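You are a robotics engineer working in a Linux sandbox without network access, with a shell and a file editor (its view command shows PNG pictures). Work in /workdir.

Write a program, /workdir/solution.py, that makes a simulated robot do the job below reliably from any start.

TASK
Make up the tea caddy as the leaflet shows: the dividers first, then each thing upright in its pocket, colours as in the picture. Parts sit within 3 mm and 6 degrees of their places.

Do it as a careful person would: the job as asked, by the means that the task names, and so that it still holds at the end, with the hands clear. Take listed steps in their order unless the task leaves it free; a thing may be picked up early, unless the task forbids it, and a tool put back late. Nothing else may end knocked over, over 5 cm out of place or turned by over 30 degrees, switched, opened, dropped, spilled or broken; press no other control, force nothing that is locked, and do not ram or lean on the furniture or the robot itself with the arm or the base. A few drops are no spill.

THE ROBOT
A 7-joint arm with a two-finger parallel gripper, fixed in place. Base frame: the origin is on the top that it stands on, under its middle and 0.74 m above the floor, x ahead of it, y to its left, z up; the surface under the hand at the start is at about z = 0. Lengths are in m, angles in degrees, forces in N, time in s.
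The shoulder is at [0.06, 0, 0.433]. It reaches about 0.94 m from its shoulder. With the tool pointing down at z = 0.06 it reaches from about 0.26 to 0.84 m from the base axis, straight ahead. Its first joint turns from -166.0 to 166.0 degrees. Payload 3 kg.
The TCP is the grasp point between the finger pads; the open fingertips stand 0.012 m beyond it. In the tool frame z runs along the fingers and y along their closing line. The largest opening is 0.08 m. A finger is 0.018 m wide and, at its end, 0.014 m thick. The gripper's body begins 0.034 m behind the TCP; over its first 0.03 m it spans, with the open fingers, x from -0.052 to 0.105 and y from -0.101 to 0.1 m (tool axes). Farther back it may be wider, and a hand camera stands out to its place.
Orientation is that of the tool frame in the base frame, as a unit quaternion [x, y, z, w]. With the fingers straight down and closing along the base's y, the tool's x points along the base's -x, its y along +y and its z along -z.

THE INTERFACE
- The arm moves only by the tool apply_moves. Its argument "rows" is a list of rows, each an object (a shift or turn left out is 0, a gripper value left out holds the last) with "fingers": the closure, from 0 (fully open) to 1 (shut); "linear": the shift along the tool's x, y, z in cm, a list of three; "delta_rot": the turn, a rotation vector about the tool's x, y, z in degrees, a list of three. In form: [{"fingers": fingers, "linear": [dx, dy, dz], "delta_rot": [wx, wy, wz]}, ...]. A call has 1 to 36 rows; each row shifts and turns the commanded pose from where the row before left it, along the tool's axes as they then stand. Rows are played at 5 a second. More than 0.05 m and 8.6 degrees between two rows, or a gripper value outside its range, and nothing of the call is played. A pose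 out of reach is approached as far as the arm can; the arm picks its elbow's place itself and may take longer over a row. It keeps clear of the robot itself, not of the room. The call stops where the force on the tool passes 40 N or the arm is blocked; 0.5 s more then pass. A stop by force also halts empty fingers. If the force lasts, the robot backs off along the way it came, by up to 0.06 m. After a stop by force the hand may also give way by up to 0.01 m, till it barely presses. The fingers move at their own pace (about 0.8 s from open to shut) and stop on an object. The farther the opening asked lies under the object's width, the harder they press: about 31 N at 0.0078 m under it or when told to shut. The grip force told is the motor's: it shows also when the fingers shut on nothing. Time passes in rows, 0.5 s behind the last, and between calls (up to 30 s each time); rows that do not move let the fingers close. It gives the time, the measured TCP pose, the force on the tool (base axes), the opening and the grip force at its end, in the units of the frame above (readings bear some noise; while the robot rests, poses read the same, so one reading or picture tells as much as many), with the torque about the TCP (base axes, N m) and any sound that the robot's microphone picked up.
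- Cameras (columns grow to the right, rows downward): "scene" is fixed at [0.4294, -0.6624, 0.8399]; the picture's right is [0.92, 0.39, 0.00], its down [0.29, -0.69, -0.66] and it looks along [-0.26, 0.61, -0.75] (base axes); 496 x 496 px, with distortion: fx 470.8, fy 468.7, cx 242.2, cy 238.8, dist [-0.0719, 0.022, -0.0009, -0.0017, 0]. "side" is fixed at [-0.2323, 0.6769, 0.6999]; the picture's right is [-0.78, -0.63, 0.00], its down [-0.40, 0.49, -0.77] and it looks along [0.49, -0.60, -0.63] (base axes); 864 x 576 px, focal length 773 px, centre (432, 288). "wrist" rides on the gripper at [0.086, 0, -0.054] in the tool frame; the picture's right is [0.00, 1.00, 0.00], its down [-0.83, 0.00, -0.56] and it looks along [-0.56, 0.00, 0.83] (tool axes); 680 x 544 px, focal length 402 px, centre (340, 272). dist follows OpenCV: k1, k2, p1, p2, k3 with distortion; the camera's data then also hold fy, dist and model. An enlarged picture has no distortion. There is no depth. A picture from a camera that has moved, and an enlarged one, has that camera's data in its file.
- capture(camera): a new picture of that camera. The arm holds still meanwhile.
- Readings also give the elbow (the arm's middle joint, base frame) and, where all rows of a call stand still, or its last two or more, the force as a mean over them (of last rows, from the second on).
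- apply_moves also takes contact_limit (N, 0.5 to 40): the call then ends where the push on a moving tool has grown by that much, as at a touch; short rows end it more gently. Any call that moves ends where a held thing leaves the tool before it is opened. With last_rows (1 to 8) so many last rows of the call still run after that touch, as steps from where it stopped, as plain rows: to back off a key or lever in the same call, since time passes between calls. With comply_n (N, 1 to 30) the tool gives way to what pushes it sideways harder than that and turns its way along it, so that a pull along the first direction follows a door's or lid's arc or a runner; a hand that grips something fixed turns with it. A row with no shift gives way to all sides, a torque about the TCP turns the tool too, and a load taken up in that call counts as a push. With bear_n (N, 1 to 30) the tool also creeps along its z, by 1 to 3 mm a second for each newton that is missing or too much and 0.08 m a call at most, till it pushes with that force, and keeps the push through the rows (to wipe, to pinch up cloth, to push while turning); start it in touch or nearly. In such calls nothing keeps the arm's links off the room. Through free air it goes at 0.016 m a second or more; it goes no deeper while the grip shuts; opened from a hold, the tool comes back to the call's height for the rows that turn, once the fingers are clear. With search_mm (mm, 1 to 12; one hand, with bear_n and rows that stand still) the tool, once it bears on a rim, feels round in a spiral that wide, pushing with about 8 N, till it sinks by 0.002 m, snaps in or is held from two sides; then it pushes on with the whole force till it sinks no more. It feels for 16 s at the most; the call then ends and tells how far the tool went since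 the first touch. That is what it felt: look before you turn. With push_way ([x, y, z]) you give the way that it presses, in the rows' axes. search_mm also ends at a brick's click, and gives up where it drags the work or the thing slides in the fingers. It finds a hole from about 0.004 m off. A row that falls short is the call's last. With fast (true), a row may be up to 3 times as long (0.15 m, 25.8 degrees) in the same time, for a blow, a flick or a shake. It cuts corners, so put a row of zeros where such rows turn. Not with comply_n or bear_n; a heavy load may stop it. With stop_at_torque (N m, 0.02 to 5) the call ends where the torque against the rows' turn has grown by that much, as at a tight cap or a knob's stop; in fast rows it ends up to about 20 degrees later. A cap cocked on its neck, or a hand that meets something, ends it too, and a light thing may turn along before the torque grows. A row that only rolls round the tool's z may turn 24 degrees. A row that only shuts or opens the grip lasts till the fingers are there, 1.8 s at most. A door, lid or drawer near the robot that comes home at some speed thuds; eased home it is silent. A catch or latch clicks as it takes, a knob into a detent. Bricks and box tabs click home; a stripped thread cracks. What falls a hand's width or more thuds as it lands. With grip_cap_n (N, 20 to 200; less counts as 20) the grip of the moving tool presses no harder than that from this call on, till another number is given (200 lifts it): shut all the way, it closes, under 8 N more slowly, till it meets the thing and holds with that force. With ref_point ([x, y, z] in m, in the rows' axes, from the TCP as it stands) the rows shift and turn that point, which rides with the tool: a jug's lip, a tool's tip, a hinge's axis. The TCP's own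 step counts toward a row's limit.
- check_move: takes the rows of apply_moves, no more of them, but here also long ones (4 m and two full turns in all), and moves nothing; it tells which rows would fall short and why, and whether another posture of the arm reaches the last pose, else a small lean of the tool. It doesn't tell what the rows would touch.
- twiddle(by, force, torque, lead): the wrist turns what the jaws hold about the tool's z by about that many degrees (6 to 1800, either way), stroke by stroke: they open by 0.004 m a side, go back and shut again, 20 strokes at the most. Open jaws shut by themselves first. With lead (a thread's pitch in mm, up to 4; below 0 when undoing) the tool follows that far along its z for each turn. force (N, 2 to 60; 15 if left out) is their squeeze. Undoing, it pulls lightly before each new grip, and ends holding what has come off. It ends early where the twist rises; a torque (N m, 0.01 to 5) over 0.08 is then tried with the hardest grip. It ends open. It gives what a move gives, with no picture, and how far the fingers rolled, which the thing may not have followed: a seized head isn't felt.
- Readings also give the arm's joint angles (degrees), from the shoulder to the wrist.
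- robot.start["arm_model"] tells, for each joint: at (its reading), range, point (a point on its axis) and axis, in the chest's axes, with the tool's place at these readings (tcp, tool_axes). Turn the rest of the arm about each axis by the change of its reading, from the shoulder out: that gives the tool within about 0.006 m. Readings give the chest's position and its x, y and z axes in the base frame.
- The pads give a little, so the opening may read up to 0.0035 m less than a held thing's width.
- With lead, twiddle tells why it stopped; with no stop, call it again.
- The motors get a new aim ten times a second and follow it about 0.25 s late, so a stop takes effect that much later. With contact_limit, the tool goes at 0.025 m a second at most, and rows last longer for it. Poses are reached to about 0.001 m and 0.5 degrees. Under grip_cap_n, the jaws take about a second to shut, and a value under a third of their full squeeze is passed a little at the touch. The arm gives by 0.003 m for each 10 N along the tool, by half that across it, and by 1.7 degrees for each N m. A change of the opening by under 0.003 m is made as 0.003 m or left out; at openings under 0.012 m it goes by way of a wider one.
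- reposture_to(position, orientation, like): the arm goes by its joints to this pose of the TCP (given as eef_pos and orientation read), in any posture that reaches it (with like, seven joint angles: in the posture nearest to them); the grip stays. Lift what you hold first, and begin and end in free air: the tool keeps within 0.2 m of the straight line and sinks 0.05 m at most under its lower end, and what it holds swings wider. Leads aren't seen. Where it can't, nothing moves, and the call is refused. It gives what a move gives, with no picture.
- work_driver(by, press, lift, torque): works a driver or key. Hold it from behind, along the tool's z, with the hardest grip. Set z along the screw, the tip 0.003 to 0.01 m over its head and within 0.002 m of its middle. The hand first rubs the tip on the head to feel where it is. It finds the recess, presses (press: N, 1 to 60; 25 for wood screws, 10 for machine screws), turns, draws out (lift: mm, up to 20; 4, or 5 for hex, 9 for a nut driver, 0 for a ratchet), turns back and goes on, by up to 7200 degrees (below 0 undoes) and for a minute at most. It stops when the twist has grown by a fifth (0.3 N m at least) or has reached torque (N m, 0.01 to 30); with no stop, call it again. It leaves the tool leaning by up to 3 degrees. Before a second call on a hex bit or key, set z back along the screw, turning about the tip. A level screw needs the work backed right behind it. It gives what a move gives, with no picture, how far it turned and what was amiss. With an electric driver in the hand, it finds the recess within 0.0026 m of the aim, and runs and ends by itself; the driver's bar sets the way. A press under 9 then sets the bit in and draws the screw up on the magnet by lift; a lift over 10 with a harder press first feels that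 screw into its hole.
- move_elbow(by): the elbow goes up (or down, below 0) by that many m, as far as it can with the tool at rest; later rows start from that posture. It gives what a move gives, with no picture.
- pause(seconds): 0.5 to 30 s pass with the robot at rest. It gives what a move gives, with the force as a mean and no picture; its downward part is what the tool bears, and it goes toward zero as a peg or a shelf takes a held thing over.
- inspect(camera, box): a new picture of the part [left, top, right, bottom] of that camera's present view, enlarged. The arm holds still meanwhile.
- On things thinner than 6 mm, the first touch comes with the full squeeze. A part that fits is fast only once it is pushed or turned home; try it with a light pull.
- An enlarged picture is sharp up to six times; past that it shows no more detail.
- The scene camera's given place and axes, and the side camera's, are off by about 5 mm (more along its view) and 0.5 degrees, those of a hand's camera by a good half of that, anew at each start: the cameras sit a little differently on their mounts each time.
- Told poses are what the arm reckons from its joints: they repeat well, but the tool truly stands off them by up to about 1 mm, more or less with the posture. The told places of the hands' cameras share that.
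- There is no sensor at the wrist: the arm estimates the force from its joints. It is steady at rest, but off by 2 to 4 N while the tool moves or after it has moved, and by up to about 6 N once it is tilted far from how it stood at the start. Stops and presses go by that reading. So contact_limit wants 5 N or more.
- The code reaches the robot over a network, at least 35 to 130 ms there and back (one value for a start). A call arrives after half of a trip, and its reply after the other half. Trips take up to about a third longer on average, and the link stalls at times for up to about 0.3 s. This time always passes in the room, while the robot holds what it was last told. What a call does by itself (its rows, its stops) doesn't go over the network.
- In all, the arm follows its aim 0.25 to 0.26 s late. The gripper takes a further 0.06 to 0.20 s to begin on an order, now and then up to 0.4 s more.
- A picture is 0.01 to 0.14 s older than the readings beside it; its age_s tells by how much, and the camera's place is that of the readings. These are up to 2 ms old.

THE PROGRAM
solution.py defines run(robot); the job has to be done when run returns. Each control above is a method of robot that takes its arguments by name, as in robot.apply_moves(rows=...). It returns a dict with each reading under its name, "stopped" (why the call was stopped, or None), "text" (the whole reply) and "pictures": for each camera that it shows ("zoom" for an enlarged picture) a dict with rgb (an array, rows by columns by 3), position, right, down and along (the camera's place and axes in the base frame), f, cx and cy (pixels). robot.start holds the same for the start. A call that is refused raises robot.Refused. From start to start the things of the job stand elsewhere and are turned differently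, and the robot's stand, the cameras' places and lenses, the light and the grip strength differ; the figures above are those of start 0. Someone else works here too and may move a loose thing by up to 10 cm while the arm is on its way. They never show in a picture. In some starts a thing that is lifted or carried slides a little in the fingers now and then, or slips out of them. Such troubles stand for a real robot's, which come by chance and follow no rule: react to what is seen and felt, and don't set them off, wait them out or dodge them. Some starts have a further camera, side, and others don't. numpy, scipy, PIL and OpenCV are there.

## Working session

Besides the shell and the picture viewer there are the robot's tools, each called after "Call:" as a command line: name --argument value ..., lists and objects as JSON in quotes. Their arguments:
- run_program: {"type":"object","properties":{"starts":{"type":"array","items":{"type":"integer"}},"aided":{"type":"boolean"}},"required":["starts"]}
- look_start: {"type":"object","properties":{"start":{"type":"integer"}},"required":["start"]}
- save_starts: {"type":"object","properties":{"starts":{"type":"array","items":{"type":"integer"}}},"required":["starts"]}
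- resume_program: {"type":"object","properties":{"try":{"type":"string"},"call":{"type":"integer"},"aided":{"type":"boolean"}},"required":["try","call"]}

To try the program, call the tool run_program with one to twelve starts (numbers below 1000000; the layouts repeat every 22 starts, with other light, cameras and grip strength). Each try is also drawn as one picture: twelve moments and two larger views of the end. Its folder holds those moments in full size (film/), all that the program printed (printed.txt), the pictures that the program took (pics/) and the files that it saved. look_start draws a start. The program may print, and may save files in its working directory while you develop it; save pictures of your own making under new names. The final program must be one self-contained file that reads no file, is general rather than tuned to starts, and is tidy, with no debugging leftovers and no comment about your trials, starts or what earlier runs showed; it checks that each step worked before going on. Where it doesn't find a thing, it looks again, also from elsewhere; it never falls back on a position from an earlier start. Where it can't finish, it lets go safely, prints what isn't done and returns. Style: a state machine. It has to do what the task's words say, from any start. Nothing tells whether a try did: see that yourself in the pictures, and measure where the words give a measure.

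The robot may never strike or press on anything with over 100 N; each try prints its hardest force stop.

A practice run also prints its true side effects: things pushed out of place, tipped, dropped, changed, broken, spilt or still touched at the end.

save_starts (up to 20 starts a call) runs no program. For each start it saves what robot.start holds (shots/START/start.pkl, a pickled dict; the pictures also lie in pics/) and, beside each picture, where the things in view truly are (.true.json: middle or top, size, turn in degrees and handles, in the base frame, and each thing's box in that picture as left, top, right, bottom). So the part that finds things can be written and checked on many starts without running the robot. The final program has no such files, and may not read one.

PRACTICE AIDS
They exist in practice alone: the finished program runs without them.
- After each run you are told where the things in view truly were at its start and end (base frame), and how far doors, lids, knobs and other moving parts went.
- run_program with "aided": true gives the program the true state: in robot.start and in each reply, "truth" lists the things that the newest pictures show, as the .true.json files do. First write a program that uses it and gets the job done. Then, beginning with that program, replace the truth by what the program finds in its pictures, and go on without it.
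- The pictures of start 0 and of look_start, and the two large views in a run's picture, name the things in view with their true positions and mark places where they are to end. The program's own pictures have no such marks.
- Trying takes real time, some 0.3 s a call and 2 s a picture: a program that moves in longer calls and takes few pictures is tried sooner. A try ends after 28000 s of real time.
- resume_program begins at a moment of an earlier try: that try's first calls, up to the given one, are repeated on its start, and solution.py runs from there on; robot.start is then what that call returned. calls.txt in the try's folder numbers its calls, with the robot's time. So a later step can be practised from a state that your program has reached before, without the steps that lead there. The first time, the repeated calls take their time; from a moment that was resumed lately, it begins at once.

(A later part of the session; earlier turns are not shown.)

Call:
run_program --starts '[400,401,402,403,404,405,406,407,408,409,410,417]' --aided true

```text
start 400: the program ran to its end; ended at 727 s after 496 calls; force stops 0; side effects: none; picture: runs/041_start400/film.png
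truly, at the start (base frame, m): tea caddy middle [0.295, 0.043, 0.016], turned -83.0 degrees; long divider middle [0.39, 0.355, 0.015], turned -90.0 degrees; sugar pot lid middle [0.308, 0.273, 0.018], turned -177.0 degrees; short divider middle [0.34, 0.42, 0.015], turned -90.0 degrees; short divider middle [0.29, 0.42, 0.015], turned -90.0 degrees; purple coffee pod middle [0.19, -0.255, 0.02], turned -90.0 degrees; gold coffee pod middle [0.271, -0.351, 0.02], turned -65.0 degrees; teal coffee pod middle [0.113, -0.303, 0.016], turned 11.0 degrees; sugar pot middle [0.21, 0.285, 0.024], turned -90.0 degrees; pod block middle [0.21, 0.417, 0.021], turned -90.0 degrees; tea cup middle [0.273, -0.17, 0.035], turned -90.0 degrees; tea cup middle [0.261, -0.241, 0.035], turned -5.0 degrees; mint tea carton middle [0.373, -0.34, 0.036], turned -123.0 degrees; breakfast tea carton middle [0.206, -0.336, 0.036], turned 31.0 degrees; camomile tea carton middle [0.37, -0.159, 0.036], turned -90.0 degrees; jasmine tea carton middle [0.37, -0.223, 0.036], turned -90.0 degrees
truly, at the end (base frame, m): tea caddy middle [0.295, 0.043, 0.016], turned -83.0 degrees; long divider middle [0.302, 0.044, 0.021], turned -83.0 degrees; sugar pot lid middle [0.269, 0.041, 0.057], turned -83.0 degrees; short divider middle [0.288, 0.101, 0.021], turned 7.0 degrees; short divider middle [0.302, -0.014, 0.021], turned 7.0 degrees; purple coffee pod middle [0.33, 0.048, 0.044], turned -8.0 degrees; gold coffee pod middle [0.326, 0.082, 0.044], turned 92.0 degrees; teal coffee pod middle [0.335, 0.013, 0.044], turned 157.0 degrees; sugar pot middle [0.269, 0.041, 0.03], turned -83.0 degrees; pod block middle [0.33, 0.047, 0.027], turned -83.0 degrees; tea cup middle [0.256, 0.132,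 0.041], turned -8.0 degrees; tea cup middle [0.278, -0.052, 0.041], turned 31.0 degrees; mint tea carton middle [0.339, -0.028, 0.042], turned 97.0 degrees; breakfast tea carton middle [0.317, 0.156, 0.042], turned 97.0 degrees; camomile tea carton middle [0.32, 0.125, 0.042], turned 97.0 degrees; jasmine tea carton middle [0.343, -0.06, 0.042], turned -83.0 degrees
                                                                                                                                                                                                                                                                                                                                                                                                                                                                             
                                                                                                                                                                                                                                                                                                                                                                                                                                                                                                                                                                                                                                                                                                                                                                                                                                                                                                                                                                                                                                                                                                                                                                                                                                                                                                                                                                                                                                                                                                                                                                                                                                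                                                                                                                                                                                                                                                                                                                                                                                                                                               

END calls 496 pics 174 t=727 cpu=114

start 401: the program ran to its end; ended at 710 s after 477 calls; force stops 0; side effects: none; picture: runs/041_start401/film.png
truly, at the start (base frame, m): tea caddy middle [0.262, 0.106, 0.016], turned -86.0 degrees; long divider middle [0.39, 0.405, 0.015], turned -90.0 degrees; sugar pot lid middle [0.31, 0.335, 0.018], turned -90.0 degrees; short divider middle [0.34, 0.47, 0.015], turned -90.0 degrees; short divider middle [0.29, 0.47, 0.015], turned -90.0 degrees; purple coffee pod middle [0.294, -0.307, 0.02], turned -5.0 degrees; gold coffee pod middle [0.123, -0.25, 0.016], turned 85.0 degrees; teal coffee pod middle [0.195, -0.303, 0.02], turned -80.0 degrees; sugar pot middle [0.21, 0.335, 0.024], turned -90.0 degrees; pod block middle [0.21, 0.467, 0.021], turned -90.0 degrees; tea cup middle [0.273, -0.12, 0.035], turned -90.0 degrees; tea cup middle [0.273, -0.21, 0.035], turned -90.0 degrees; mint tea carton middle [0.37, -0.301, 0.036], turned -90.0 degrees; breakfast tea carton middle [0.352, -0.235, 0.036], turned 67.0 degrees; camomile tea carton middle [0.37, -0.109, 0.036], turned -90.0 degrees; jasmine tea carton middle [0.37, -0.173, 0.036], turned -90.0 degrees
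truly, at the end (base frame, m): tea caddy middle [0.301, 0.108, 0.016], turned -86.0 degrees; long divider middle [0.308, 0.109, 0.021], turned -85.0 degrees; sugar pot lid middle [0.275, 0.105, 0.057], turned -86.0 degrees; short divider middle [0.296, 0.166, 0.021], turned 4.0 degrees; short divider middle [0.306, 0.051, 0.021], turned 4.0 degrees; purple coffee pod middle [0.337, 0.11, 0.044], turned 104.0 degrees; gold coffee pod middle [0.334, 0.148, 0.044], turned -166.0 degrees; teal coffee pod middle [0.338, 0.076, 0.044], turned 104.0 degrees; sugar pot middle [0.275, 0.106, 0.03], turned -86.0 degrees; pod block middle [0.335, 0.111, 0.027], turned -86.0 degrees; tea cup middle [0.266, 0.199, 0.041], turned -70.0 degrees; tea cup middle [0.28, 0.015, 0.041], turned -10.0 degrees; mint tea carton middle [0.341, 0.035, 0.042], turned -86.0 degrees; breakfast tea carton middle [0.327, 0.219, 0.042], turned 94.0 degrees; camomile tea carton middle [0.33, 0.187, 0.042], turned -85.0 degrees; jasmine tea carton middle [0.344, 0.002, 0.042], turned 94.0 degrees
                                                                                                                                                                                                                                                                                                                                                                                                                                                                             
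                                                                                                                                                                                                                                                                                                                                                                                                                                                                                                                                                                                                                                                                                                                                                                                                                                                                                                                                                                                                                                                                                                                                                                                                                                                                                                                                                                                                                                                                                                                                                                                                                                                                                                                                                                                                                                                                                                                                                                                                                                                                               

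END calls 477 pics 165 t=710 cpu=116

start 402: the program ran to its end; ended at 796 s after 574 calls; force stops 0; side effects: none; picture: runs/041_start402/film.png
truly, at the start (base frame, m): tea caddy middle [0.261, -0.252, 0.016], turned -92.0 degrees; long divider middle [0.39, 0.055, 0.015], turned -90.0 degrees; sugar pot lid middle [0.31, -0.015, 0.018], turned -90.0 degrees; short divider middle [0.34, 0.12, 0.015], turned -90.0 degrees; short divider middle [0.29, 0.12, 0.015], turned -90.0 degrees; purple coffee pod middle [0.19, -0.555, 0.02], turned -90.0 degrees; gold coffee pod middle [0.19, -0.655, 0.02], turned -90.0 degrees; teal coffee pod middle [0.118, -0.678, 0.016], turned 148.0 degrees; sugar pot middle [0.21, -0.015, 0.024], turned -90.0 degrees; pod block middle [0.21, 0.117, 0.021], turned -90.0 degrees; tea cup middle [0.229, -0.449, 0.035], turned 92.0 degrees; tea cup middle [0.273, -0.56, 0.035], turned -90.0 degrees; mint tea carton middle [0.347, -0.644, 0.036], turned 22.0 degrees; breakfast tea carton middle [0.257, -0.629, 0.036], turned 69.0 degrees; camomile tea carton middle [0.37, -0.459, 0.036], turned -90.0 degrees; jasmine tea carton middle [0.37, -0.523, 0.036], turned -90.0 degrees
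truly, at the end (base frame, m): tea caddy middle [0.208, -0.239, 0.016], turned -104.0 degrees; long divider middle [0.215, -0.241, 0.021], turned 76.0 degrees; sugar pot lid middle [0.18, -0.233, 0.057], turned -104.0 degrees; short divider middle [0.221, -0.183, 0.021], turned -14.0 degrees; short divider middle [0.194, -0.295, 0.021], turned -14.0 degrees; purple coffee pod middle [0.242, -0.247, 0.044], turned -14.0 degrees; gold coffee pod middle [0.251, -0.212, 0.044], turned -175.0 degrees; teal coffee pod middle [0.233, -0.281, 0.044], turned 89.0 degrees; sugar pot middle [0.18, -0.233, 0.03], turned 76.0 degrees; pod block middle [0.241, -0.247, 0.027], turned 76.0 degrees; tea cup middle [0.203, -0.143, 0.041], turned 19.0 degrees; tea cup middle [0.16, -0.323, 0.041], turned -149.0 degrees; mint tea carton middle [0.223, -0.321, 0.042], turned 76.0 degrees; breakfast tea carton middle [0.267, -0.141, 0.042], turned 76.0 degrees; camomile tea carton middle [0.26, -0.171, 0.042], turned 76.0 degrees; jasmine tea carton middle [0.216, -0.353, 0.042], turned -104.0 degrees
                                                                                                                                                                                                                                                                                                                                                                                                                                                                             
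                                                                                                                                                                                                                                                                                                                                                                                                                                                                                                                                                                                                                                                                                                                                                                                                                                                                                                                                                                                                                                                                                                                                                                                                                                                                                                                                                                                                                                                                                                                                                                                                                                                                                                                                                                                                                                                                                                                                                                                                                                                                               

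END calls 574 pics 200 t=796 cpu=141

start 403: the program ran to its end; ended at 673 s after 486 calls; force stops 0; side effects: none; picture: runs/041_start403/film.png
truly, at the start (base frame, m): tea caddy middle [0.284, 0.155, 0.016], turned -92.0 degrees; long divider middle [0.39, 0.455, 0.015], turned -90.0 degrees; sugar pot lid middle [0.31, 0.385, 0.018], turned -90.0 degrees; short divider middle [0.34, 0.52, 0.015], turned -90.0 degrees; short divider middle [0.29, 0.52, 0.015], turned -90.0 degrees; purple coffee pod middle [0.11, -0.262, 0.016], turned 129.0 degrees; gold coffee pod middle [0.317, -0.251, 0.02], turned 66.0 degrees; teal coffee pod middle [0.111, -0.169, 0.016], turned 44.0 degrees; sugar pot middle [0.21, 0.385, 0.024], turned -90.0 degrees; pod block middle [0.21, 0.517, 0.021], turned -90.0 degrees; tea cup middle [0.255, -0.066, 0.035], turned -175.0 degrees; tea cup middle [0.273, -0.16, 0.035], turned -90.0 degrees; mint tea carton middle [0.385, -0.257, 0.036], turned 31.0 degrees; breakfast tea carton middle [0.248, -0.244, 0.036], turned -98.0 degrees; camomile tea carton middle [0.37, -0.059, 0.036], turned -90.0 degrees; jasmine tea carton middle [0.37, -0.123, 0.036], turned -90.0 degrees
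truly, at the end (base frame, m): tea caddy middle [0.284, 0.155, 0.016], turned -92.0 degrees; long divider middle [0.291, 0.155, 0.021], turned -92.0 degrees; sugar pot lid middle [0.257, 0.156, 0.057], turned -92.0 degrees; short divider middle [0.282, 0.098, 0.021], turned -2.0 degrees; short divider middle [0.286, 0.213, 0.021], turned -2.0 degrees; purple coffee pod middle [0.319, 0.153, 0.044], turned -68.0 degrees; gold coffee pod middle [0.32, 0.189, 0.044], turned -154.0 degrees; teal coffee pod middle [0.317, 0.119, 0.044], turned 87.0 degrees; sugar pot middle [0.257, 0.156, 0.03], turned -92.0 degrees; pod block middle [0.318, 0.154, 0.027], turned -92.0 degrees; tea cup middle [0.259, 0.249, 0.041], turned -27.0 degrees; tea cup middle [0.253, 0.064, 0.041], turned 163.0 degrees; mint tea carton middle [0.316, 0.078, 0.042], turned -92.0 degrees; breakfast tea carton middle [0.322, 0.262, 0.042], turned -92.0 degrees; camomile tea carton middle [0.321, 0.23, 0.042], turned -92.0 degrees; jasmine tea carton middle [0.315, 0.046, 0.042], turned -92.0 degrees
                                                                                                                                                                                                                                                                                                                                                                                                                                                                             
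                                                                                                                                                                                                                                                                                                                                                                                                                                                                                                                                                                                                                                                                                                                                                                                                                                                                                                                                                                                                                                                                                                                                                                                                                                                                                                                                                                                                                                                                                                                                                                                                                                                                                                                                                                                                                                                                                                                                                                                                                                                                               

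END calls 486 pics 173 t=673 cpu=118

start 404: the program ran to its end; ended at 708 s after 513 calls; force stops 0; side effects: none; picture: runs/041_start404/film.png
truly, at the start (base frame, m): tea caddy middle [0.298, 0.151, 0.016], turned -94.0 degrees; long divider middle [0.39, 0.455, 0.015], turned -90.0 degrees; sugar pot lid middle [0.31, 0.385, 0.018], turned -90.0 degrees; short divider middle [0.34, 0.52, 0.015], turned -90.0 degrees; short divider middle [0.29, 0.52, 0.015], turned -90.0 degrees; purple coffee pod middle [0.177, -0.171, 0.02], turned 104.0 degrees; gold coffee pod middle [0.239, -0.266, 0.02], turned 85.0 degrees; teal coffee pod middle [0.114, -0.167, 0.016], turned -36.0 degrees; sugar pot middle [0.21, 0.385, 0.024], turned -90.0 degrees; pod block middle [0.21, 0.517, 0.021], turned -90.0 degrees; tea cup middle [0.273, -0.07, 0.035], turned -90.0 degrees; tea cup middle [0.273, -0.16, 0.035], turned -90.0 degrees; mint tea carton middle [0.29, -0.258, 0.036], turned 10.0 degrees; breakfast tea carton middle [0.358, -0.266, 0.036], turned 179.0 degrees; camomile tea carton middle [0.37, -0.059, 0.036], turned -90.0 degrees; jasmine tea carton middle [0.37, -0.123, 0.036], turned -90.0 degrees
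truly, at the end (base frame, m): tea caddy middle [0.298, 0.151, 0.016], turned -94.0 degrees; long divider middle [0.305, 0.15, 0.021], turned 86.0 degrees; sugar pot lid middle [0.271, 0.154, 0.057], turned -94.0 degrees; short divider middle [0.294, 0.093, 0.021], turned -4.0 degrees; short divider middle [0.302, 0.208, 0.021], turned -4.0 degrees; purple coffee pod middle [0.332, 0.147, 0.044], turned 173.0 degrees; gold coffee pod middle [0.335, 0.183, 0.044], turned 156.0 degrees; teal coffee pod middle [0.329, 0.113, 0.044], turned -160.0 degrees; sugar pot middle [0.271, 0.153, 0.03], turned -95.0 degrees; pod block middle [0.332, 0.148, 0.027], turned -94.0 degrees; tea cup middle [0.277, 0.245, 0.041], turned 26.0 degrees; tea cup middle [0.264, 0.061, 0.041], turned -19.0 degrees; mint tea carton middle [0.326, 0.072, 0.042], turned 86.0 degrees; breakfast tea carton middle [0.341, 0.256, 0.042], turned -94.0 degrees; camomile tea carton middle [0.338, 0.224, 0.042], turned -94.0 degrees; jasmine tea carton middle [0.324, 0.039, 0.042], turned -94.0 degrees
                                                                                                                                                                                                                                                                                                                                                                                                                                                                             
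                                                                                                                                                                                                                                                                                                                                                                                                                                                                                                                                                                                                                                                                                                                                                                                                                                                                                                                                                                                                                                                                                                                                                                                                                                                                                                                                                                                                                                                                                                                                                                                                                                                                                                                                                                                                                                                                                                                                                                                                                                                                               

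END calls 513 pics 179 t=708 cpu=120

start 405: the program ran to its end; ended at 729 s after 537 calls; force stops 0; side effects: none; picture: runs/041_start405/film.png
truly, at the start (base frame, m): tea caddy middle [0.315, -0.056, 0.016], turned 81.0 degrees; long divider middle [0.381, 0.274, 0.015], turned -87.0 degrees; sugar pot lid middle [0.305, 0.2, 0.018], turned -87.0 degrees; short divider middle [0.327, 0.336, 0.015], turned -87.0 degrees; short divider middle [0.277, 0.333, 0.015], turned -87.0 degrees; purple coffee pod middle [0.112, -0.423, 0.016], turned -156.0 degrees; gold coffee pod middle [0.298, -0.438, 0.02], turned 92.0 degrees; teal coffee pod middle [0.127, -0.492, 0.016], turned 158.0 degrees; sugar pot middle [0.205, 0.194, 0.024], turned -87.0 degrees; pod block middle [0.198, 0.326, 0.021], turned -87.0 degrees; tea cup middle [0.273, -0.27, 0.035], turned -90.0 degrees; tea cup middle [0.273, -0.36, 0.035], turned -90.0 degrees; mint tea carton middle [0.178, -0.409, 0.036], turned -14.0 degrees; breakfast tea carton middle [0.38, -0.434, 0.036], turned 159.0 degrees; camomile tea carton middle [0.37, -0.259, 0.036], turned -90.0 degrees; jasmine tea carton middle [0.37, -0.323, 0.036], turned -90.0 degrees
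truly, at the end (base frame, m): tea caddy middle [0.315, -0.056, 0.016], turned 81.0 degrees; long divider middle [0.307, -0.055, 0.021], turned -99.0 degrees; sugar pot lid middle [0.34, -0.06, 0.057], turned -99.0 degrees; short divider middle [0.305, -0.113, 0.021], turned 171.0 degrees; short divider middle [0.323, 0.001, 0.021], turned 171.0 degrees; purple coffee pod middle [0.28, -0.05, 0.044], turned -60.0 degrees; gold coffee pod middle [0.275, -0.086, 0.044], turned -7.0 degrees; teal coffee pod middle [0.285, -0.015, 0.044], turned -95.0 degrees; sugar pot middle [0.341, -0.06, 0.03], turned 81.0 degrees; pod block middle [0.28, -0.051, 0.027], turned -99.0 degrees; tea cup middle [0.326, -0.152, 0.041], turned -55.0 degrees; tea cup middle [0.356, 0.03, 0.041], turned -85.0 degrees; mint tea carton middle [0.293, 0.026, 0.042], turned -99.0 degrees; breakfast tea carton middle [0.264, -0.157, 0.042], turned 81.0 degrees; camomile tea carton middle [0.268, -0.126, 0.042], turned -99.0 degrees; jasmine tea carton middle [0.298, 0.057, 0.042], turned -99.0 degrees
                                                                                                                                                                                                                                                                                                                                                                                                                                                                             
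                                                                                                                                                                                                                                                                                                                                                                                                                                                                                                                                                                                                                                                                                                                                                                                                                                                                                                                                                                                                                                                                                                                                                                                                                                                                                                                                                                                                                                                                                                                                                                                                                                                                                                                                                                                                                                                                                                                                                                                                                                                                               

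END calls 537 pics 190 t=729 cpu=114

start 406: the program ran to its end; ended at 829 s after 463 calls; force stops 0; side effects: none; picture: runs/041_start406/film.png
truly, at the start (base frame, m): tea caddy middle [0.308, 0.143, 0.016], turned 95.0 degrees; long divider middle [0.389, 0.472, 0.015], turned -89.0 degrees; sugar pot lid middle [0.31, 0.4, 0.018], turned -89.0 degrees; short divider middle [0.337, 0.536, 0.015], turned -89.0 degrees; short divider middle [0.287, 0.535, 0.015], turned -89.0 degrees; purple coffee pod middle [0.19, -0.155, 0.02], turned -90.0 degrees; gold coffee pod middle [0.123, -0.268, 0.016], turned -127.0 degrees; teal coffee pod middle [0.111, -0.204, 0.016], turned -138.0 degrees; sugar pot middle [0.21, 0.397, 0.024], turned -89.0 degrees; pod block middle [0.207, 0.529, 0.021], turned -89.0 degrees; tea cup middle [0.273, -0.07, 0.035], turned -90.0 degrees; tea cup middle [0.251, -0.162, 0.035], turned -90.0 degrees; mint tea carton middle [0.3, -0.257, 0.036], turned -79.0 degrees; breakfast tea carton middle [0.37, -0.187, 0.036], turned -90.0 degrees; camomile tea carton middle [0.37, -0.059, 0.036], turned -90.0 degrees; jasmine tea carton middle [0.37, -0.123, 0.036], turned -90.0 degrees
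truly, at the end (base frame, m): tea caddy middle [0.308, 0.143, 0.016], turned 95.0 degrees; long divider middle [0.301, 0.142, 0.021], turned 95.0 degrees; sugar pot lid middle [0.335, 0.144, 0.057], turned -85.0 degrees; short divider middle [0.313, 0.085, 0.021], turned -175.0 degrees; short divider middle [0.304, 0.201, 0.021], turned -175.0 degrees; purple coffee pod middle [0.179, -0.058, 0.02], turned -93.0 degrees; gold coffee pod middle [0.279, 0.106, 0.044], turned -18.0 degrees; teal coffee pod middle [0.273, 0.175, 0.044], turned -44.0 degrees; sugar pot middle [0.335, 0.145, 0.03], turned -85.0 degrees; pod block middle [0.275, 0.14, 0.027], turned 95.0 degrees; tea cup middle [0.342, 0.052, 0.041], turned -115.0 degrees; tea cup middle [0.328, 0.237, 0.041], turned -175.0 degrees; mint tea carton middle [0.269, 0.217, 0.042], turned 94.0 degrees; breakfast tea carton middle [0.283, 0.032, 0.042], turned -85.0 degrees; camomile tea carton middle [0.28, 0.064, 0.042], turned -85.0 degrees; jasmine tea carton middle [0.266, 0.248, 0.042], turned 94.0 degrees
                                                                                                                                                                                                                                                                                                                                                                                                                                                                             
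                                                                                                                                                                                                                                                                                                                                                                                                                                                                                                                                                                                                                                                                                                                                                                                                                                                                                                                                                                                                                                                                                                                                                                                                                                                                                                                                                                                                                                                                                                                                                                                                                                                                                                                                                                                                                                                                                                                                                                                                                                                                               

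END calls 463 pics 164 t=829 cpu=244

start 407: the program ran to its end; ended at 607 s after 449 calls; force stops 0; side effects: none; picture: runs/041_start407/film.png
truly, at the start (base frame, m): tea caddy middle [0.305, 0.045, 0.016], turned -98.0 degrees; long divider middle [0.384, 0.378, 0.015], turned -88.0 degrees; sugar pot lid middle [0.306, 0.306, 0.018], turned -88.0 degrees; short divider middle [0.332, 0.442, 0.015], turned -88.0 degrees; short divider middle [0.282, 0.44, 0.015], turned -88.0 degrees; purple coffee pod middle [0.11, -0.387, 0.016], turned 54.0 degrees; gold coffee pod middle [0.19, -0.318, 0.02], turned -81.0 degrees; teal coffee pod middle [0.125, -0.253, 0.016], turned 102.0 degrees; sugar pot middle [0.207, 0.303, 0.024], turned -88.0 degrees; pod block middle [0.202, 0.435, 0.021], turned -88.0 degrees; tea cup middle [0.241, -0.166, 0.035], turned 64.0 degrees; tea cup middle [0.273, -0.26, 0.035], turned -90.0 degrees; mint tea carton middle [0.264, -0.372, 0.036], turned 85.0 degrees; breakfast tea carton middle [0.334, -0.334, 0.036], turned 176.0 degrees; camomile tea carton middle [0.37, -0.159, 0.036], turned -90.0 degrees; jasmine tea carton middle [0.37, -0.223, 0.036], turned -90.0 degrees
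truly, at the end (base frame, m): tea caddy middle [0.305, 0.045, 0.016], turned -98.0 degrees; long divider middle [0.313, 0.044, 0.021], turned -98.0 degrees; sugar pot lid middle [0.277, 0.048, 0.057], turned -98.0 degrees; short divider middle [0.313, 0.102, 0.021], turned -8.0 degrees; short divider middle [0.297, -0.012, 0.021], turned -8.0 degrees; purple coffee pod middle [0.34, 0.041, 0.044], turned -164.0 degrees; gold coffee pod middle [0.345, 0.075, 0.044], turned 16.0 degrees; teal coffee pod middle [0.336, 0.004, 0.044], turned 169.0 degrees; sugar pot middle [0.277, 0.048, 0.03], turned -98.0 degrees; pod block middle [0.34, 0.04, 0.027], turned -98.0 degrees; tea cup middle [0.291, 0.14, 0.041], turned 87.0 degrees; tea cup middle [0.265, -0.043, 0.041], turned -158.0 degrees; mint tea carton middle [0.329, -0.036, 0.042], turned 82.0 degrees; breakfast tea carton middle [0.354, 0.147, 0.042], turned -98.0 degrees; camomile tea carton middle [0.35, 0.116, 0.042], turned -98.0 degrees; jasmine tea carton middle [0.325, -0.067, 0.042], turned -98.0 degrees
                                                                                                                                                                                                                                                                                                                                                                                                                                                                             
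                                                                                                                                                                                                                                                                                                                                                                                                                                                                                                                                                                                                                                                                                                                                                                                                                                                                                                                                                                                                                                                                                                                                                                                                                                                                                                                                                                                                                                                                                                                                                                                                                                                                                                                                                                                                                                                                                                                                                                                                                                                                               

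END calls 449 pics 161 t=606 cpu=107

start 408: the program ran to its end; ended at 673 s after 464 calls; force stops 0; side effects: none; picture: runs/041_start408/film.png
truly, at the start (base frame, m): tea caddy middle [0.303, 0.165, 0.016], turned -90.0 degrees; long divider middle [0.39, 0.455, 0.015], turned -90.0 degrees; sugar pot lid middle [0.31, 0.385, 0.018], turned -90.0 degrees; short divider middle [0.34, 0.52, 0.015], turned -90.0 degrees; short divider middle [0.29, 0.52, 0.015], turned -90.0 degrees; purple coffee pod middle [0.29, -0.265, 0.02], turned -64.0 degrees; gold coffee pod middle [0.123, -0.258, 0.016], turned -150.0 degrees; teal coffee pod middle [0.213, -0.192, 0.02], turned -2.0 degrees; sugar pot middle [0.21, 0.385, 0.024], turned -90.0 degrees; pod block middle [0.21, 0.517, 0.021], turned -90.0 degrees; tea cup middle [0.273, -0.07, 0.035], turned -90.0 degrees; tea cup middle [0.273, -0.16, 0.035], turned -90.0 degrees; mint tea carton middle [0.207, -0.269, 0.036], turned -81.0 degrees; breakfast tea carton middle [0.381, -0.191, 0.036], turned -160.0 degrees; camomile tea carton middle [0.37, -0.059, 0.036], turned -90.0 degrees; jasmine tea carton middle [0.37, -0.123, 0.036], turned -90.0 degrees
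truly, at the end (base frame, m): tea caddy middle [0.303, 0.165, 0.016], turned -90.0 degrees; long divider middle [0.311, 0.165, 0.021], turned -90.0 degrees; sugar pot lid middle [0.276, 0.165, 0.057], turned -90.0 degrees; short divider middle [0.303, 0.108, 0.021], turned 0.0 degrees; short divider middle [0.303, 0.223, 0.021], turned 0.0 degrees; purple coffee pod middle [0.338, 0.166, 0.044], turned 41.0 degrees; gold coffee pod middle [0.339, 0.201, 0.044], turned -90.0 degrees; teal coffee pod middle [0.339, 0.13, 0.044], turned 87.0 degrees; sugar pot middle [0.277, 0.165, 0.03], turned -90.0 degrees; pod block middle [0.339, 0.165, 0.027], turned -90.0 degrees; tea cup middle [0.276, 0.259, 0.041], turned 44.0 degrees; tea cup middle [0.276, 0.073, 0.041], turned -45.0 degrees; mint tea carton middle [0.337, 0.089, 0.042], turned 90.0 degrees; breakfast tea carton middle [0.338, 0.275, 0.042], turned -90.0 degrees; camomile tea carton middle [0.339, 0.241, 0.042], turned -90.0 degrees; jasmine tea carton middle [0.337, 0.057, 0.042], turned 90.0 degrees
                                                                                                                                                                                                                                                                                                                                                                                                                                                                             
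                                                                                                                                                                                                                                                                                                                                                                                                                                                                                                                                                                                                                                                                                                                                                                                                                                                                                                                                                                                                                                                                                                                                                                                                                                                                                                                                                                                                                                                                                                                                                                                                                                                                                                                                                                                                                                                                                                                                                                                                                                                                               

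END calls 464 pics 164 t=673 cpu=106

start 409: the program ran to its end; ended at 643 s after 459 calls; force stops 0; side effects: none; picture: runs/041_start409/film.png
truly, at the start (base frame, m): tea caddy middle [0.319, 0.156, 0.016], turned -86.0 degrees; long divider middle [0.39, 0.455, 0.015], turned -90.0 degrees; sugar pot lid middle [0.31, 0.385, 0.018], turned -90.0 degrees; short divider middle [0.34, 0.52, 0.015], turned -90.0 degrees; short divider middle [0.29, 0.52, 0.015], turned -90.0 degrees; purple coffee pod middle [0.278, -0.226, 0.02], turned -149.0 degrees; gold coffee pod middle [0.19, -0.255, 0.02], turned -90.0 degrees; teal coffee pod middle [0.19, -0.205, 0.02], turned -90.0 degrees; sugar pot middle [0.21, 0.385, 0.024], turned -90.0 degrees; pod block middle [0.21, 0.517, 0.021], turned -90.0 degrees; tea cup middle [0.244, -0.051, 0.035], turned 44.0 degrees; tea cup middle [0.273, -0.16, 0.035], turned -90.0 degrees; mint tea carton middle [0.355, -0.206, 0.036], turned -98.0 degrees; breakfast tea carton middle [0.116, -0.262, 0.032], turned -70.0 degrees; camomile tea carton middle [0.37, -0.059, 0.036], turned -90.0 degrees; jasmine tea carton middle [0.37, -0.123, 0.036], turned -90.0 degrees
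truly, at the end (base frame, m): tea caddy middle [0.319, 0.156, 0.016], turned -86.0 degrees; long divider middle [0.326, 0.156, 0.021], turned -86.0 degrees; sugar pot lid middle [0.293, 0.154, 0.057], turned -86.0 degrees; short divider middle [0.315, 0.213, 0.021], turned 4.0 degrees; short divider middle [0.323, 0.098, 0.021], turned 4.0 degrees; purple coffee pod middle [0.354, 0.158, 0.044], turned -55.0 degrees; gold coffee pod middle [0.352, 0.193, 0.044], turned 112.0 degrees; teal coffee pod middle [0.357, 0.122, 0.044], turned 4.0 degrees; sugar pot middle [0.293, 0.154, 0.03], turned -86.0 degrees; pod block middle [0.354, 0.158, 0.027], turned -86.0 degrees; tea cup middle [0.284, 0.245, 0.041], turned -142.0 degrees; tea cup middle [0.298, 0.061, 0.041], turned -26.0 degrees; mint tea carton middle [0.359, 0.083, 0.042], turned 94.0 degrees; breakfast tea carton middle [0.346, 0.266, 0.042], turned -86.0 degrees; camomile tea carton middle [0.348, 0.235, 0.042], turned 94.0 degrees; jasmine tea carton middle [0.361, 0.051, 0.042], turned -86.0 degrees
                                                                                                                                                                                                                                                                                                                                                                                                                                                                             
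                                                                                                                                                                                                                                                                                                                                                                                                                                                                                                                                                                                                                                                                                                                                                                                                                                                                                                                                                                                                                                                                                                                                                                                                                                                                                                                                                                                                                                                                                                                                                                                                                                                                                                                                                                                                                                                                                                                                                                                                                                                                               

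END calls 459 pics 164 t=643 cpu=107

start 410: the program ran to its end; ended at 683 s after 483 calls; force stops 0; side effects: none; picture: runs/041_start410/film.png
truly, at the start (base frame, m): tea caddy middle [0.28, -0.073, 0.016], turned -130.0 degrees; long divider middle [0.598, 0.046, 0.015], turned -135.0 degrees; sugar pot lid middle [0.492, 0.035, 0.019], turned -123.0 degrees; short divider middle [0.608, 0.127, 0.015], turned -135.0 degrees; short divider middle [0.573, 0.163, 0.015], turned -135.0 degrees; purple coffee pod middle [-0.043, -0.208, 0.016], turned -131.0 degrees; gold coffee pod middle [0.035, -0.389, 0.02], turned 70.0 degrees; teal coffee pod middle [-0.002, -0.272, 0.02], turned 158.0 degrees; sugar pot middle [0.421, 0.124, 0.024], turned -135.0 degrees; pod block middle [0.514, 0.217, 0.021], turned -135.0 degrees; tea cup middle [0.144, -0.243, 0.035], turned -135.0 degrees; tea cup middle [0.093, -0.327, 0.035], turned -60.0 degrees; mint tea carton middle [0.074, -0.442, 0.036], turned -162.0 degrees; breakfast tea carton middle [0.129, -0.394, 0.036], turned -135.0 degrees; camomile tea carton middle [0.22, -0.303, 0.036], turned -135.0 degrees; jasmine tea carton middle [0.175, -0.349, 0.036], turned -135.0 degrees
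truly, at the end (base frame, m): tea caddy middle [0.311, -0.097, 0.016], turned -129.0 degrees; long divider middle [0.317, -0.102, 0.021], turned 51.0 degrees; sugar pot lid middle [0.289, -0.079, 0.057], turned -129.0 degrees; short divider middle [0.275, -0.143, 0.021], turned -39.0 degrees; short divider middle [0.347, -0.052, 0.021], turned -39.0 degrees; purple coffee pod middle [0.337, -0.119, 0.044], turned -80.0 degrees; gold coffee pod middle [0.36, -0.092, 0.044], turned 166.0 degrees; teal coffee pod middle [0.315, -0.148, 0.044], turned -136.0 degrees; sugar pot middle [0.289, -0.079, 0.03], turned 51.0 degrees; pod block middle [0.337, -0.119, 0.027], turned 51.0 degrees; tea cup middle [0.348, -0.008, 0.041], turned -54.0 degrees; tea cup middle [0.231, -0.152, 0.041], turned -70.0 degrees; mint tea carton middle [0.289, -0.178, 0.042], turned -129.0 degrees; breakfast tea carton middle [0.407, -0.034, 0.042], turned -129.0 degrees; camomile tea carton middle [0.386, -0.06, 0.042], turned -129.0 degrees; jasmine tea carton middle [0.27, -0.203, 0.042], turned 51.0 degrees
                                                                                                                                                                                                                                                                                                                                                                                                                                                                             
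                                                                                                                                                                                                                                                                                                                                                                                                                                                                                                                                                                                                                                                                                                                                                                                                                                                                                                                                                                                                                                                                                                                                                                                                                                                                                                                                                                                                                                                                                                                                                                                                                                                                                                                                                                                                                                                                                                                                                                                                                                                                               

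END calls 483 pics 170 t=683 cpu=112

start 417: the program ran to its end; ended at 644 s after 481 calls; force stops 0; side effects: none; picture: runs/041_start417/film.png
truly, at the start (base frame, m): tea caddy middle [0.308, -0.085, 0.016], turned 45.0 degrees; long divider middle [0.598, 0.046, 0.015], turned -135.0 degrees; sugar pot lid middle [0.491, 0.053, 0.018], turned -135.0 degrees; short divider middle [0.608, 0.127, 0.015], turned -135.0 degrees; short divider middle [0.573, 0.163, 0.015], turned -135.0 degrees; purple coffee pod middle [-0.004, -0.288, 0.02], turned -55.0 degrees; gold coffee pod middle [0.036, -0.38, 0.02], turned 52.0 degrees; teal coffee pod middle [-0.051, -0.22, 0.016], turned 164.0 degrees; sugar pot middle [0.421, 0.124, 0.024], turned -135.0 degrees; pod block middle [0.514, 0.217, 0.021], turned -135.0 degrees; tea cup middle [0.157, -0.235, 0.035], turned 118.0 degrees; tea cup middle [0.086, -0.329, 0.035], turned -29.0 degrees; mint tea carton middle [0.084, -0.439, 0.036], turned -135.0 degrees; breakfast tea carton middle [0.129, -0.394, 0.036], turned -135.0 degrees; camomile tea carton middle [0.22, -0.303, 0.036], turned -135.0 degrees; jasmine tea carton middle [0.175, -0.349, 0.036], turned -135.0 degrees
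truly, at the end (base frame, m): tea caddy middle [0.309, -0.085, 0.016], turned 45.0 degrees; long divider middle [0.304, -0.08, 0.021], turned -135.0 degrees; sugar pot lid middle [0.326, -0.103, 0.057], turned -134.0 degrees; short divider middle [0.35, -0.044, 0.021], turned 136.0 degrees; short divider middle [0.268, -0.126, 0.021], turned 135.0 degrees; purple coffee pod middle [0.284, -0.061, 0.044], turned 49.0 degrees; gold coffee pod middle [0.26, -0.086, 0.044], turned 8.0 degrees; teal coffee pod middle [0.309, -0.035, 0.044], turned -81.0 degrees; sugar pot middle [0.327, -0.103, 0.03], turned 45.0 degrees; pod block middle [0.284, -0.061, 0.027], turned -135.0 degrees; tea cup middle [0.262, -0.169, 0.041], turned 148.0 degrees; tea cup middle [0.393, -0.038, 0.041], turned 47.0 degrees; mint tea carton middle [0.339, -0.005, 0.042], turned -135.0 degrees; breakfast tea carton middle [0.207, -0.137, 0.042], turned -135.0 degrees; camomile tea carton middle [0.23, -0.116, 0.042], turned -135.0 degrees; jasmine tea carton middle [0.361, 0.017, 0.042], turned -135.0 degrees
                                                                                                                                                                                                                                                                                                                                                                                                                                                                             
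                                                                                                                                                                                                                                                                                                                                                                                                                                                                                                                                                                                                                                                                                                                                                                                                                                                                                                                                                                                                                                                                                                                                                                                                                                                                                                                                                                                                                                                                                                                                                                                                                                                                                                                                                                                                                                                                                                                                                                                                                                                                               

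END calls 481 pics 169 t=644 cpu=106
```

```bash
cd /workdir; ls; ls runs | tail -15; wc -l src/*
```

```text
ba.py
body.py
build.sh
crop.py
dev.py
devr.py
devv.py
dims.py
dims2.py
exp
explib.py
fin.py
kin.py
lib.py
mont.py
offs.py
old
pics
replay.py
runs
sd.sh
shots
solution.py
src
start0
sub.py
summ.py
summ.txt
summ2.py
tasm.py
tdet.py
tfall.py
tfit.py
tplan.py
tpod.py
tshow.py
tsur.py
twb.py
twb2.py
v
040_start308
040_start309
040_start311
041_start400
041_start401
041_start402
041_start403
041_start404
041_start405
041_start406
041_start407
041_start408
041_start409
041_start410
041_start417
   142 src/00_head.py
   128 src/10_kin.py
   297 src/20_shapes.py
   289 src/30_vision.py
   163 src/40_detect.py
   223 src/50_plan.py
   252 src/60_parts.py
   112 src/70_arm.py
   603 src/80_job.py
  2209 total
```

```bash
cd /workdir; grep -H "^FINAL" runs/041*/printed.txt | cut -c1-200; python3 summ.py runs/041* | grep -v "caddy sup \[0.4" | grep -v "held sup" | cut -c1-150 | head -100
```

```text
runs/041_start400/printed.txt:FINAL OK worst 1.7
runs/041_start401/printed.txt:FINAL OK worst 2.3
runs/041_start402/printed.txt:FINAL OK worst 1.9
runs/041_start403/printed.txt:FINAL OK worst 1.1
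runs/041_start404/printed.txt:FINAL OK worst 1.7
runs/041_start405/printed.txt:FINAL OK worst 1.9
runs/041_start406/printed.txt:FINAL BAD purple pod 220.6 mm 0 deg tilt 0; gold pod 2.9 mm 0 deg tilt 0 worst 220.6
runs/041_start407/printed.txt:FINAL OK worst 1.8
runs/041_start408/printed.txt:FINAL OK worst 1.5
runs/041_start409/printed.txt:FINAL OK worst 2.1
runs/041_start410/printed.txt:FINAL OK worst 1.7
runs/041_start417/printed.txt:FINAL OK worst 2.6
== runs/041_start400
   teal pod None
   FIND  #23 t=33 cpu=35
   GRASP pod block #131 | #136 apply_moves stopped: stopped in row 4: the held thing left the tool; the commanded pose is now the measured one z=0.106
   GRASP pod block #131 > pod block: it did not come up 
   FIND  #138 t=217 cpu=47
   APPROACH pod block #145 |  p50 pod block sup [0.07 0.08] len 518 moved [0. 0. 0. 0.] err [-29.27 0.87 -1.46] yaw 0.49 tilt 0.15/0
   APPROACH pod block #145 > pod block: not where it was 
   FIND  #153 t=239 cpu=48
   The tea caddy is made up. 
   FINAL OK worst 1.7 
   END calls 496 pics 174 t=727 cpu=114 refused 2
== runs/041_start401
   plan caddy grip [ 0. 64. 32.] yaw 180 lean -0 cost 235 spot
   SLIDE caddy #32 t=79 cpu=35
   APPROACH long divider #36 |  p11 long divider sup [0.79 0.8 ] len 488 moved [ 2.29 0.07 -0.19 -0.1 ] err [ 1.84 1.42 -1.53] yaw 0.08 tilt 0.11/0
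   INSERT long divider #58 circles 1.2@19.8
   APPROACH left divider #72 |  p23 left divider sup [0.79 0.81] len 311 moved [ 2.3 0.49 -0.01 -0.23] err [ 1.63 1.12 -0.14] yaw 0.18 tilt 0.06/0
   APPROACH left cup #407 > left cup: no way to it 
   The tea caddy is made up. 
   FINAL OK worst 2.3 
   END calls 477 pics 165 t=710 cpu=116 refused 4
== runs/041_start402
   gold pod None
   teal pod None
   red carton None
   green carton None
   sugar pot None
   FIND  #23 t=31 cpu=34
   FIND  #55 t=107 cpu=46
   plan caddy grip [ 0. 64. 32.] yaw 360 lean -0 cost 42 spot
   APPROACH caddy #85 |  p29 caddy sup [0.01 0.03] len 549 moved [0. 0. 0. 0.] err [ 52.65 -13.61 -1.03] yaw 12.16 tilt 0.09/0
   APPROACH caddy #85 > caddy: not where it was 
   FIND  #94 t=168 cpu=58
   RELEASE yellow carton #365 |  p125 yellow carton sup [0.61 0.73] len 143 moved [1.8 4.85 3.83 0.47] err [0.47 2.26 2.95] yaw -0.37 tilt 1.36/0
   RELEASE yellow carton #365 > yellow carton: not in its place 
   APPROACH yellow carton #369 |  p126 yellow carton sup [0.69 0.75] len 231 moved [-1.03 -3.61 -2.12 -0.07] err [-0.37 -0.66 0.84] yaw -0.44 tilt 0.0
   ALIGN yellow carton #383 |  p133 caddy sup [0.3 0.33] len 658 moved [0. 0. 0. 0.] err [-1.4 -1.19 -0.92] yaw 0.20 tilt 0.36/0
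   RELEASE yellow carton #394 |  p136 yellow carton sup [0.7 0.83] len 127 moved [1.17 3.25 3.44 0.02] err [-0.13 0.35 2.46] yaw 0.22 tilt 0.04/0
   APPROACH green carton #423 |  p147 green carton sup [0.71 0.75] len 303 moved [-3.43 0.86 2.54 0.01] err [-1.69 -0.48 -3.07] yaw 0.32 tilt 0.06/0
   APPROACH sugar pot #449 |  p157 sugar pot sup [0.41 0.61] len 803 moved [-4.38 0.06 0.59 0.06] err [-2.2 0.08 -1.33] yaw 0.11 tilt 0.23/0
   ALIGN lid #493 |  p174 caddy sup [0.39 0.39] len 1422 moved [ 0.01 0.16 -0.2 0.01] err [-1.31 -0.96 -0.81] yaw -0.07 tilt 0.17/0
   The tea caddy is made up. 
   FINAL OK worst 1.9 
   END calls 574 pics 200 t=796 cpu=141 refused 4
== runs/041_start403
   plan teal pod grip [ 0.   0.  32.2] yaw 270 lean 45 cost 442 spot
   INSERT yellow carton #298 circles 1.2@19.8
   The tea caddy is made up. 
   FINAL OK worst 1.1 
   END calls 486 pics 173 t=673 cpu=118 refused 3
== runs/041_start404
   left divider None  facing 0.0
   right divider None  facing 0.0
   pod block None
   FIND  #23 t=32 cpu=35
   plan teal pod grip [ 0.   0.  32.2] yaw 270 lean 45 cost 427 spot
   RELEASE right cup #500 |  p176 right cup sup [0.47 0.47] len 371 moved [ 0.46 0.09 0.36 -0. ] err [ 0.57 -0.74 -0.12] yaw 0.00 tilt 0.34/0
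   The tea caddy is made up. 
   FINAL OK worst 1.7 
   END calls 513 pics 179 t=708 cpu=120 refused 4
== runs/041_start405
   right divider None  facing 0.0
   sugar pot None
   FIND  #23 t=30 cpu=33
   INSERT left divider #102 circles 1.2@19.8 1.2@9.9 1.8@9.9 2.4@9.3 3.0@8.7
   INSERT left divider #128 circles 1.2@7.6 1.8@7.6 2.4@7.0 3.0@6.4
   The tea caddy is made up. 
   FINAL OK worst 1.9 
   END calls 537 pics 190 t=729 cpu=114 refused 5
== runs/041_start406
   plan right cup grip [ 0.  0. 60.] yaw 15 lean -0 cost 184 spot
   APPROACH purple pod #224 |  p79 purple pod sup [0.15 0.25] len 76 moved [0. 0. 0. 0.] err [ 10.34 -95.58 -1.75] yaw 0.00 tilt 0.01/0
   APPROACH purple pod #224 > purple pod: not where it was 
   FIND  #230 t=379 cpu=83
   Not in place: purple pod 
   FINAL BAD purple pod 220.6 mm 0 deg tilt 0; gold pod 2.9 mm 0 deg tilt 0 worst 220.6 
   END calls 463 pics 164 t=829 cpu=244 refused 2
== runs/041_start407
   CHOOSE long divider #52 |  p18 right divider sup [0.78 0.79] len 381 moved [ 2.21 -0.98 0.78 -0.14] err [ 0.76 -0.75 -0.64] yaw -0.14 tilt 0.05/0
   The tea caddy is made up. 
   FINAL OK worst 1.8 
   END calls 449 pics 161 t=606 cpu=107 refused 2
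== runs/041_start408
   GRASP long divider #30 | #31 apply_moves stopped: stopped in row 7: touch z=0.0259 F=[-0.8, 0.4, 1.7] gap=0.0255
   GRASP long divider #30 > long divider: the fingers were stopped beside it 
   The tea caddy is made up. 
   FINAL OK worst 1.5 
   END calls 464 pics 164 t=673 cpu=106 refused 3
== runs/041_start409
   INSERT left divider #78 circles 1.2@19.8
   INSERT right divider #109 circles 1.2@19.8
   The tea caddy is made up. 
   FINAL OK worst 2.1 
   END calls 459 pics 164 t=643 cpu=107 refused 2
== runs/041_start410
   purple pod None
   right cup None
   FIND  #23 t=33 cpu=33
   plan caddy grip [ 0. 64. 32.] yaw 360 lean 12 cost 177 spot
```

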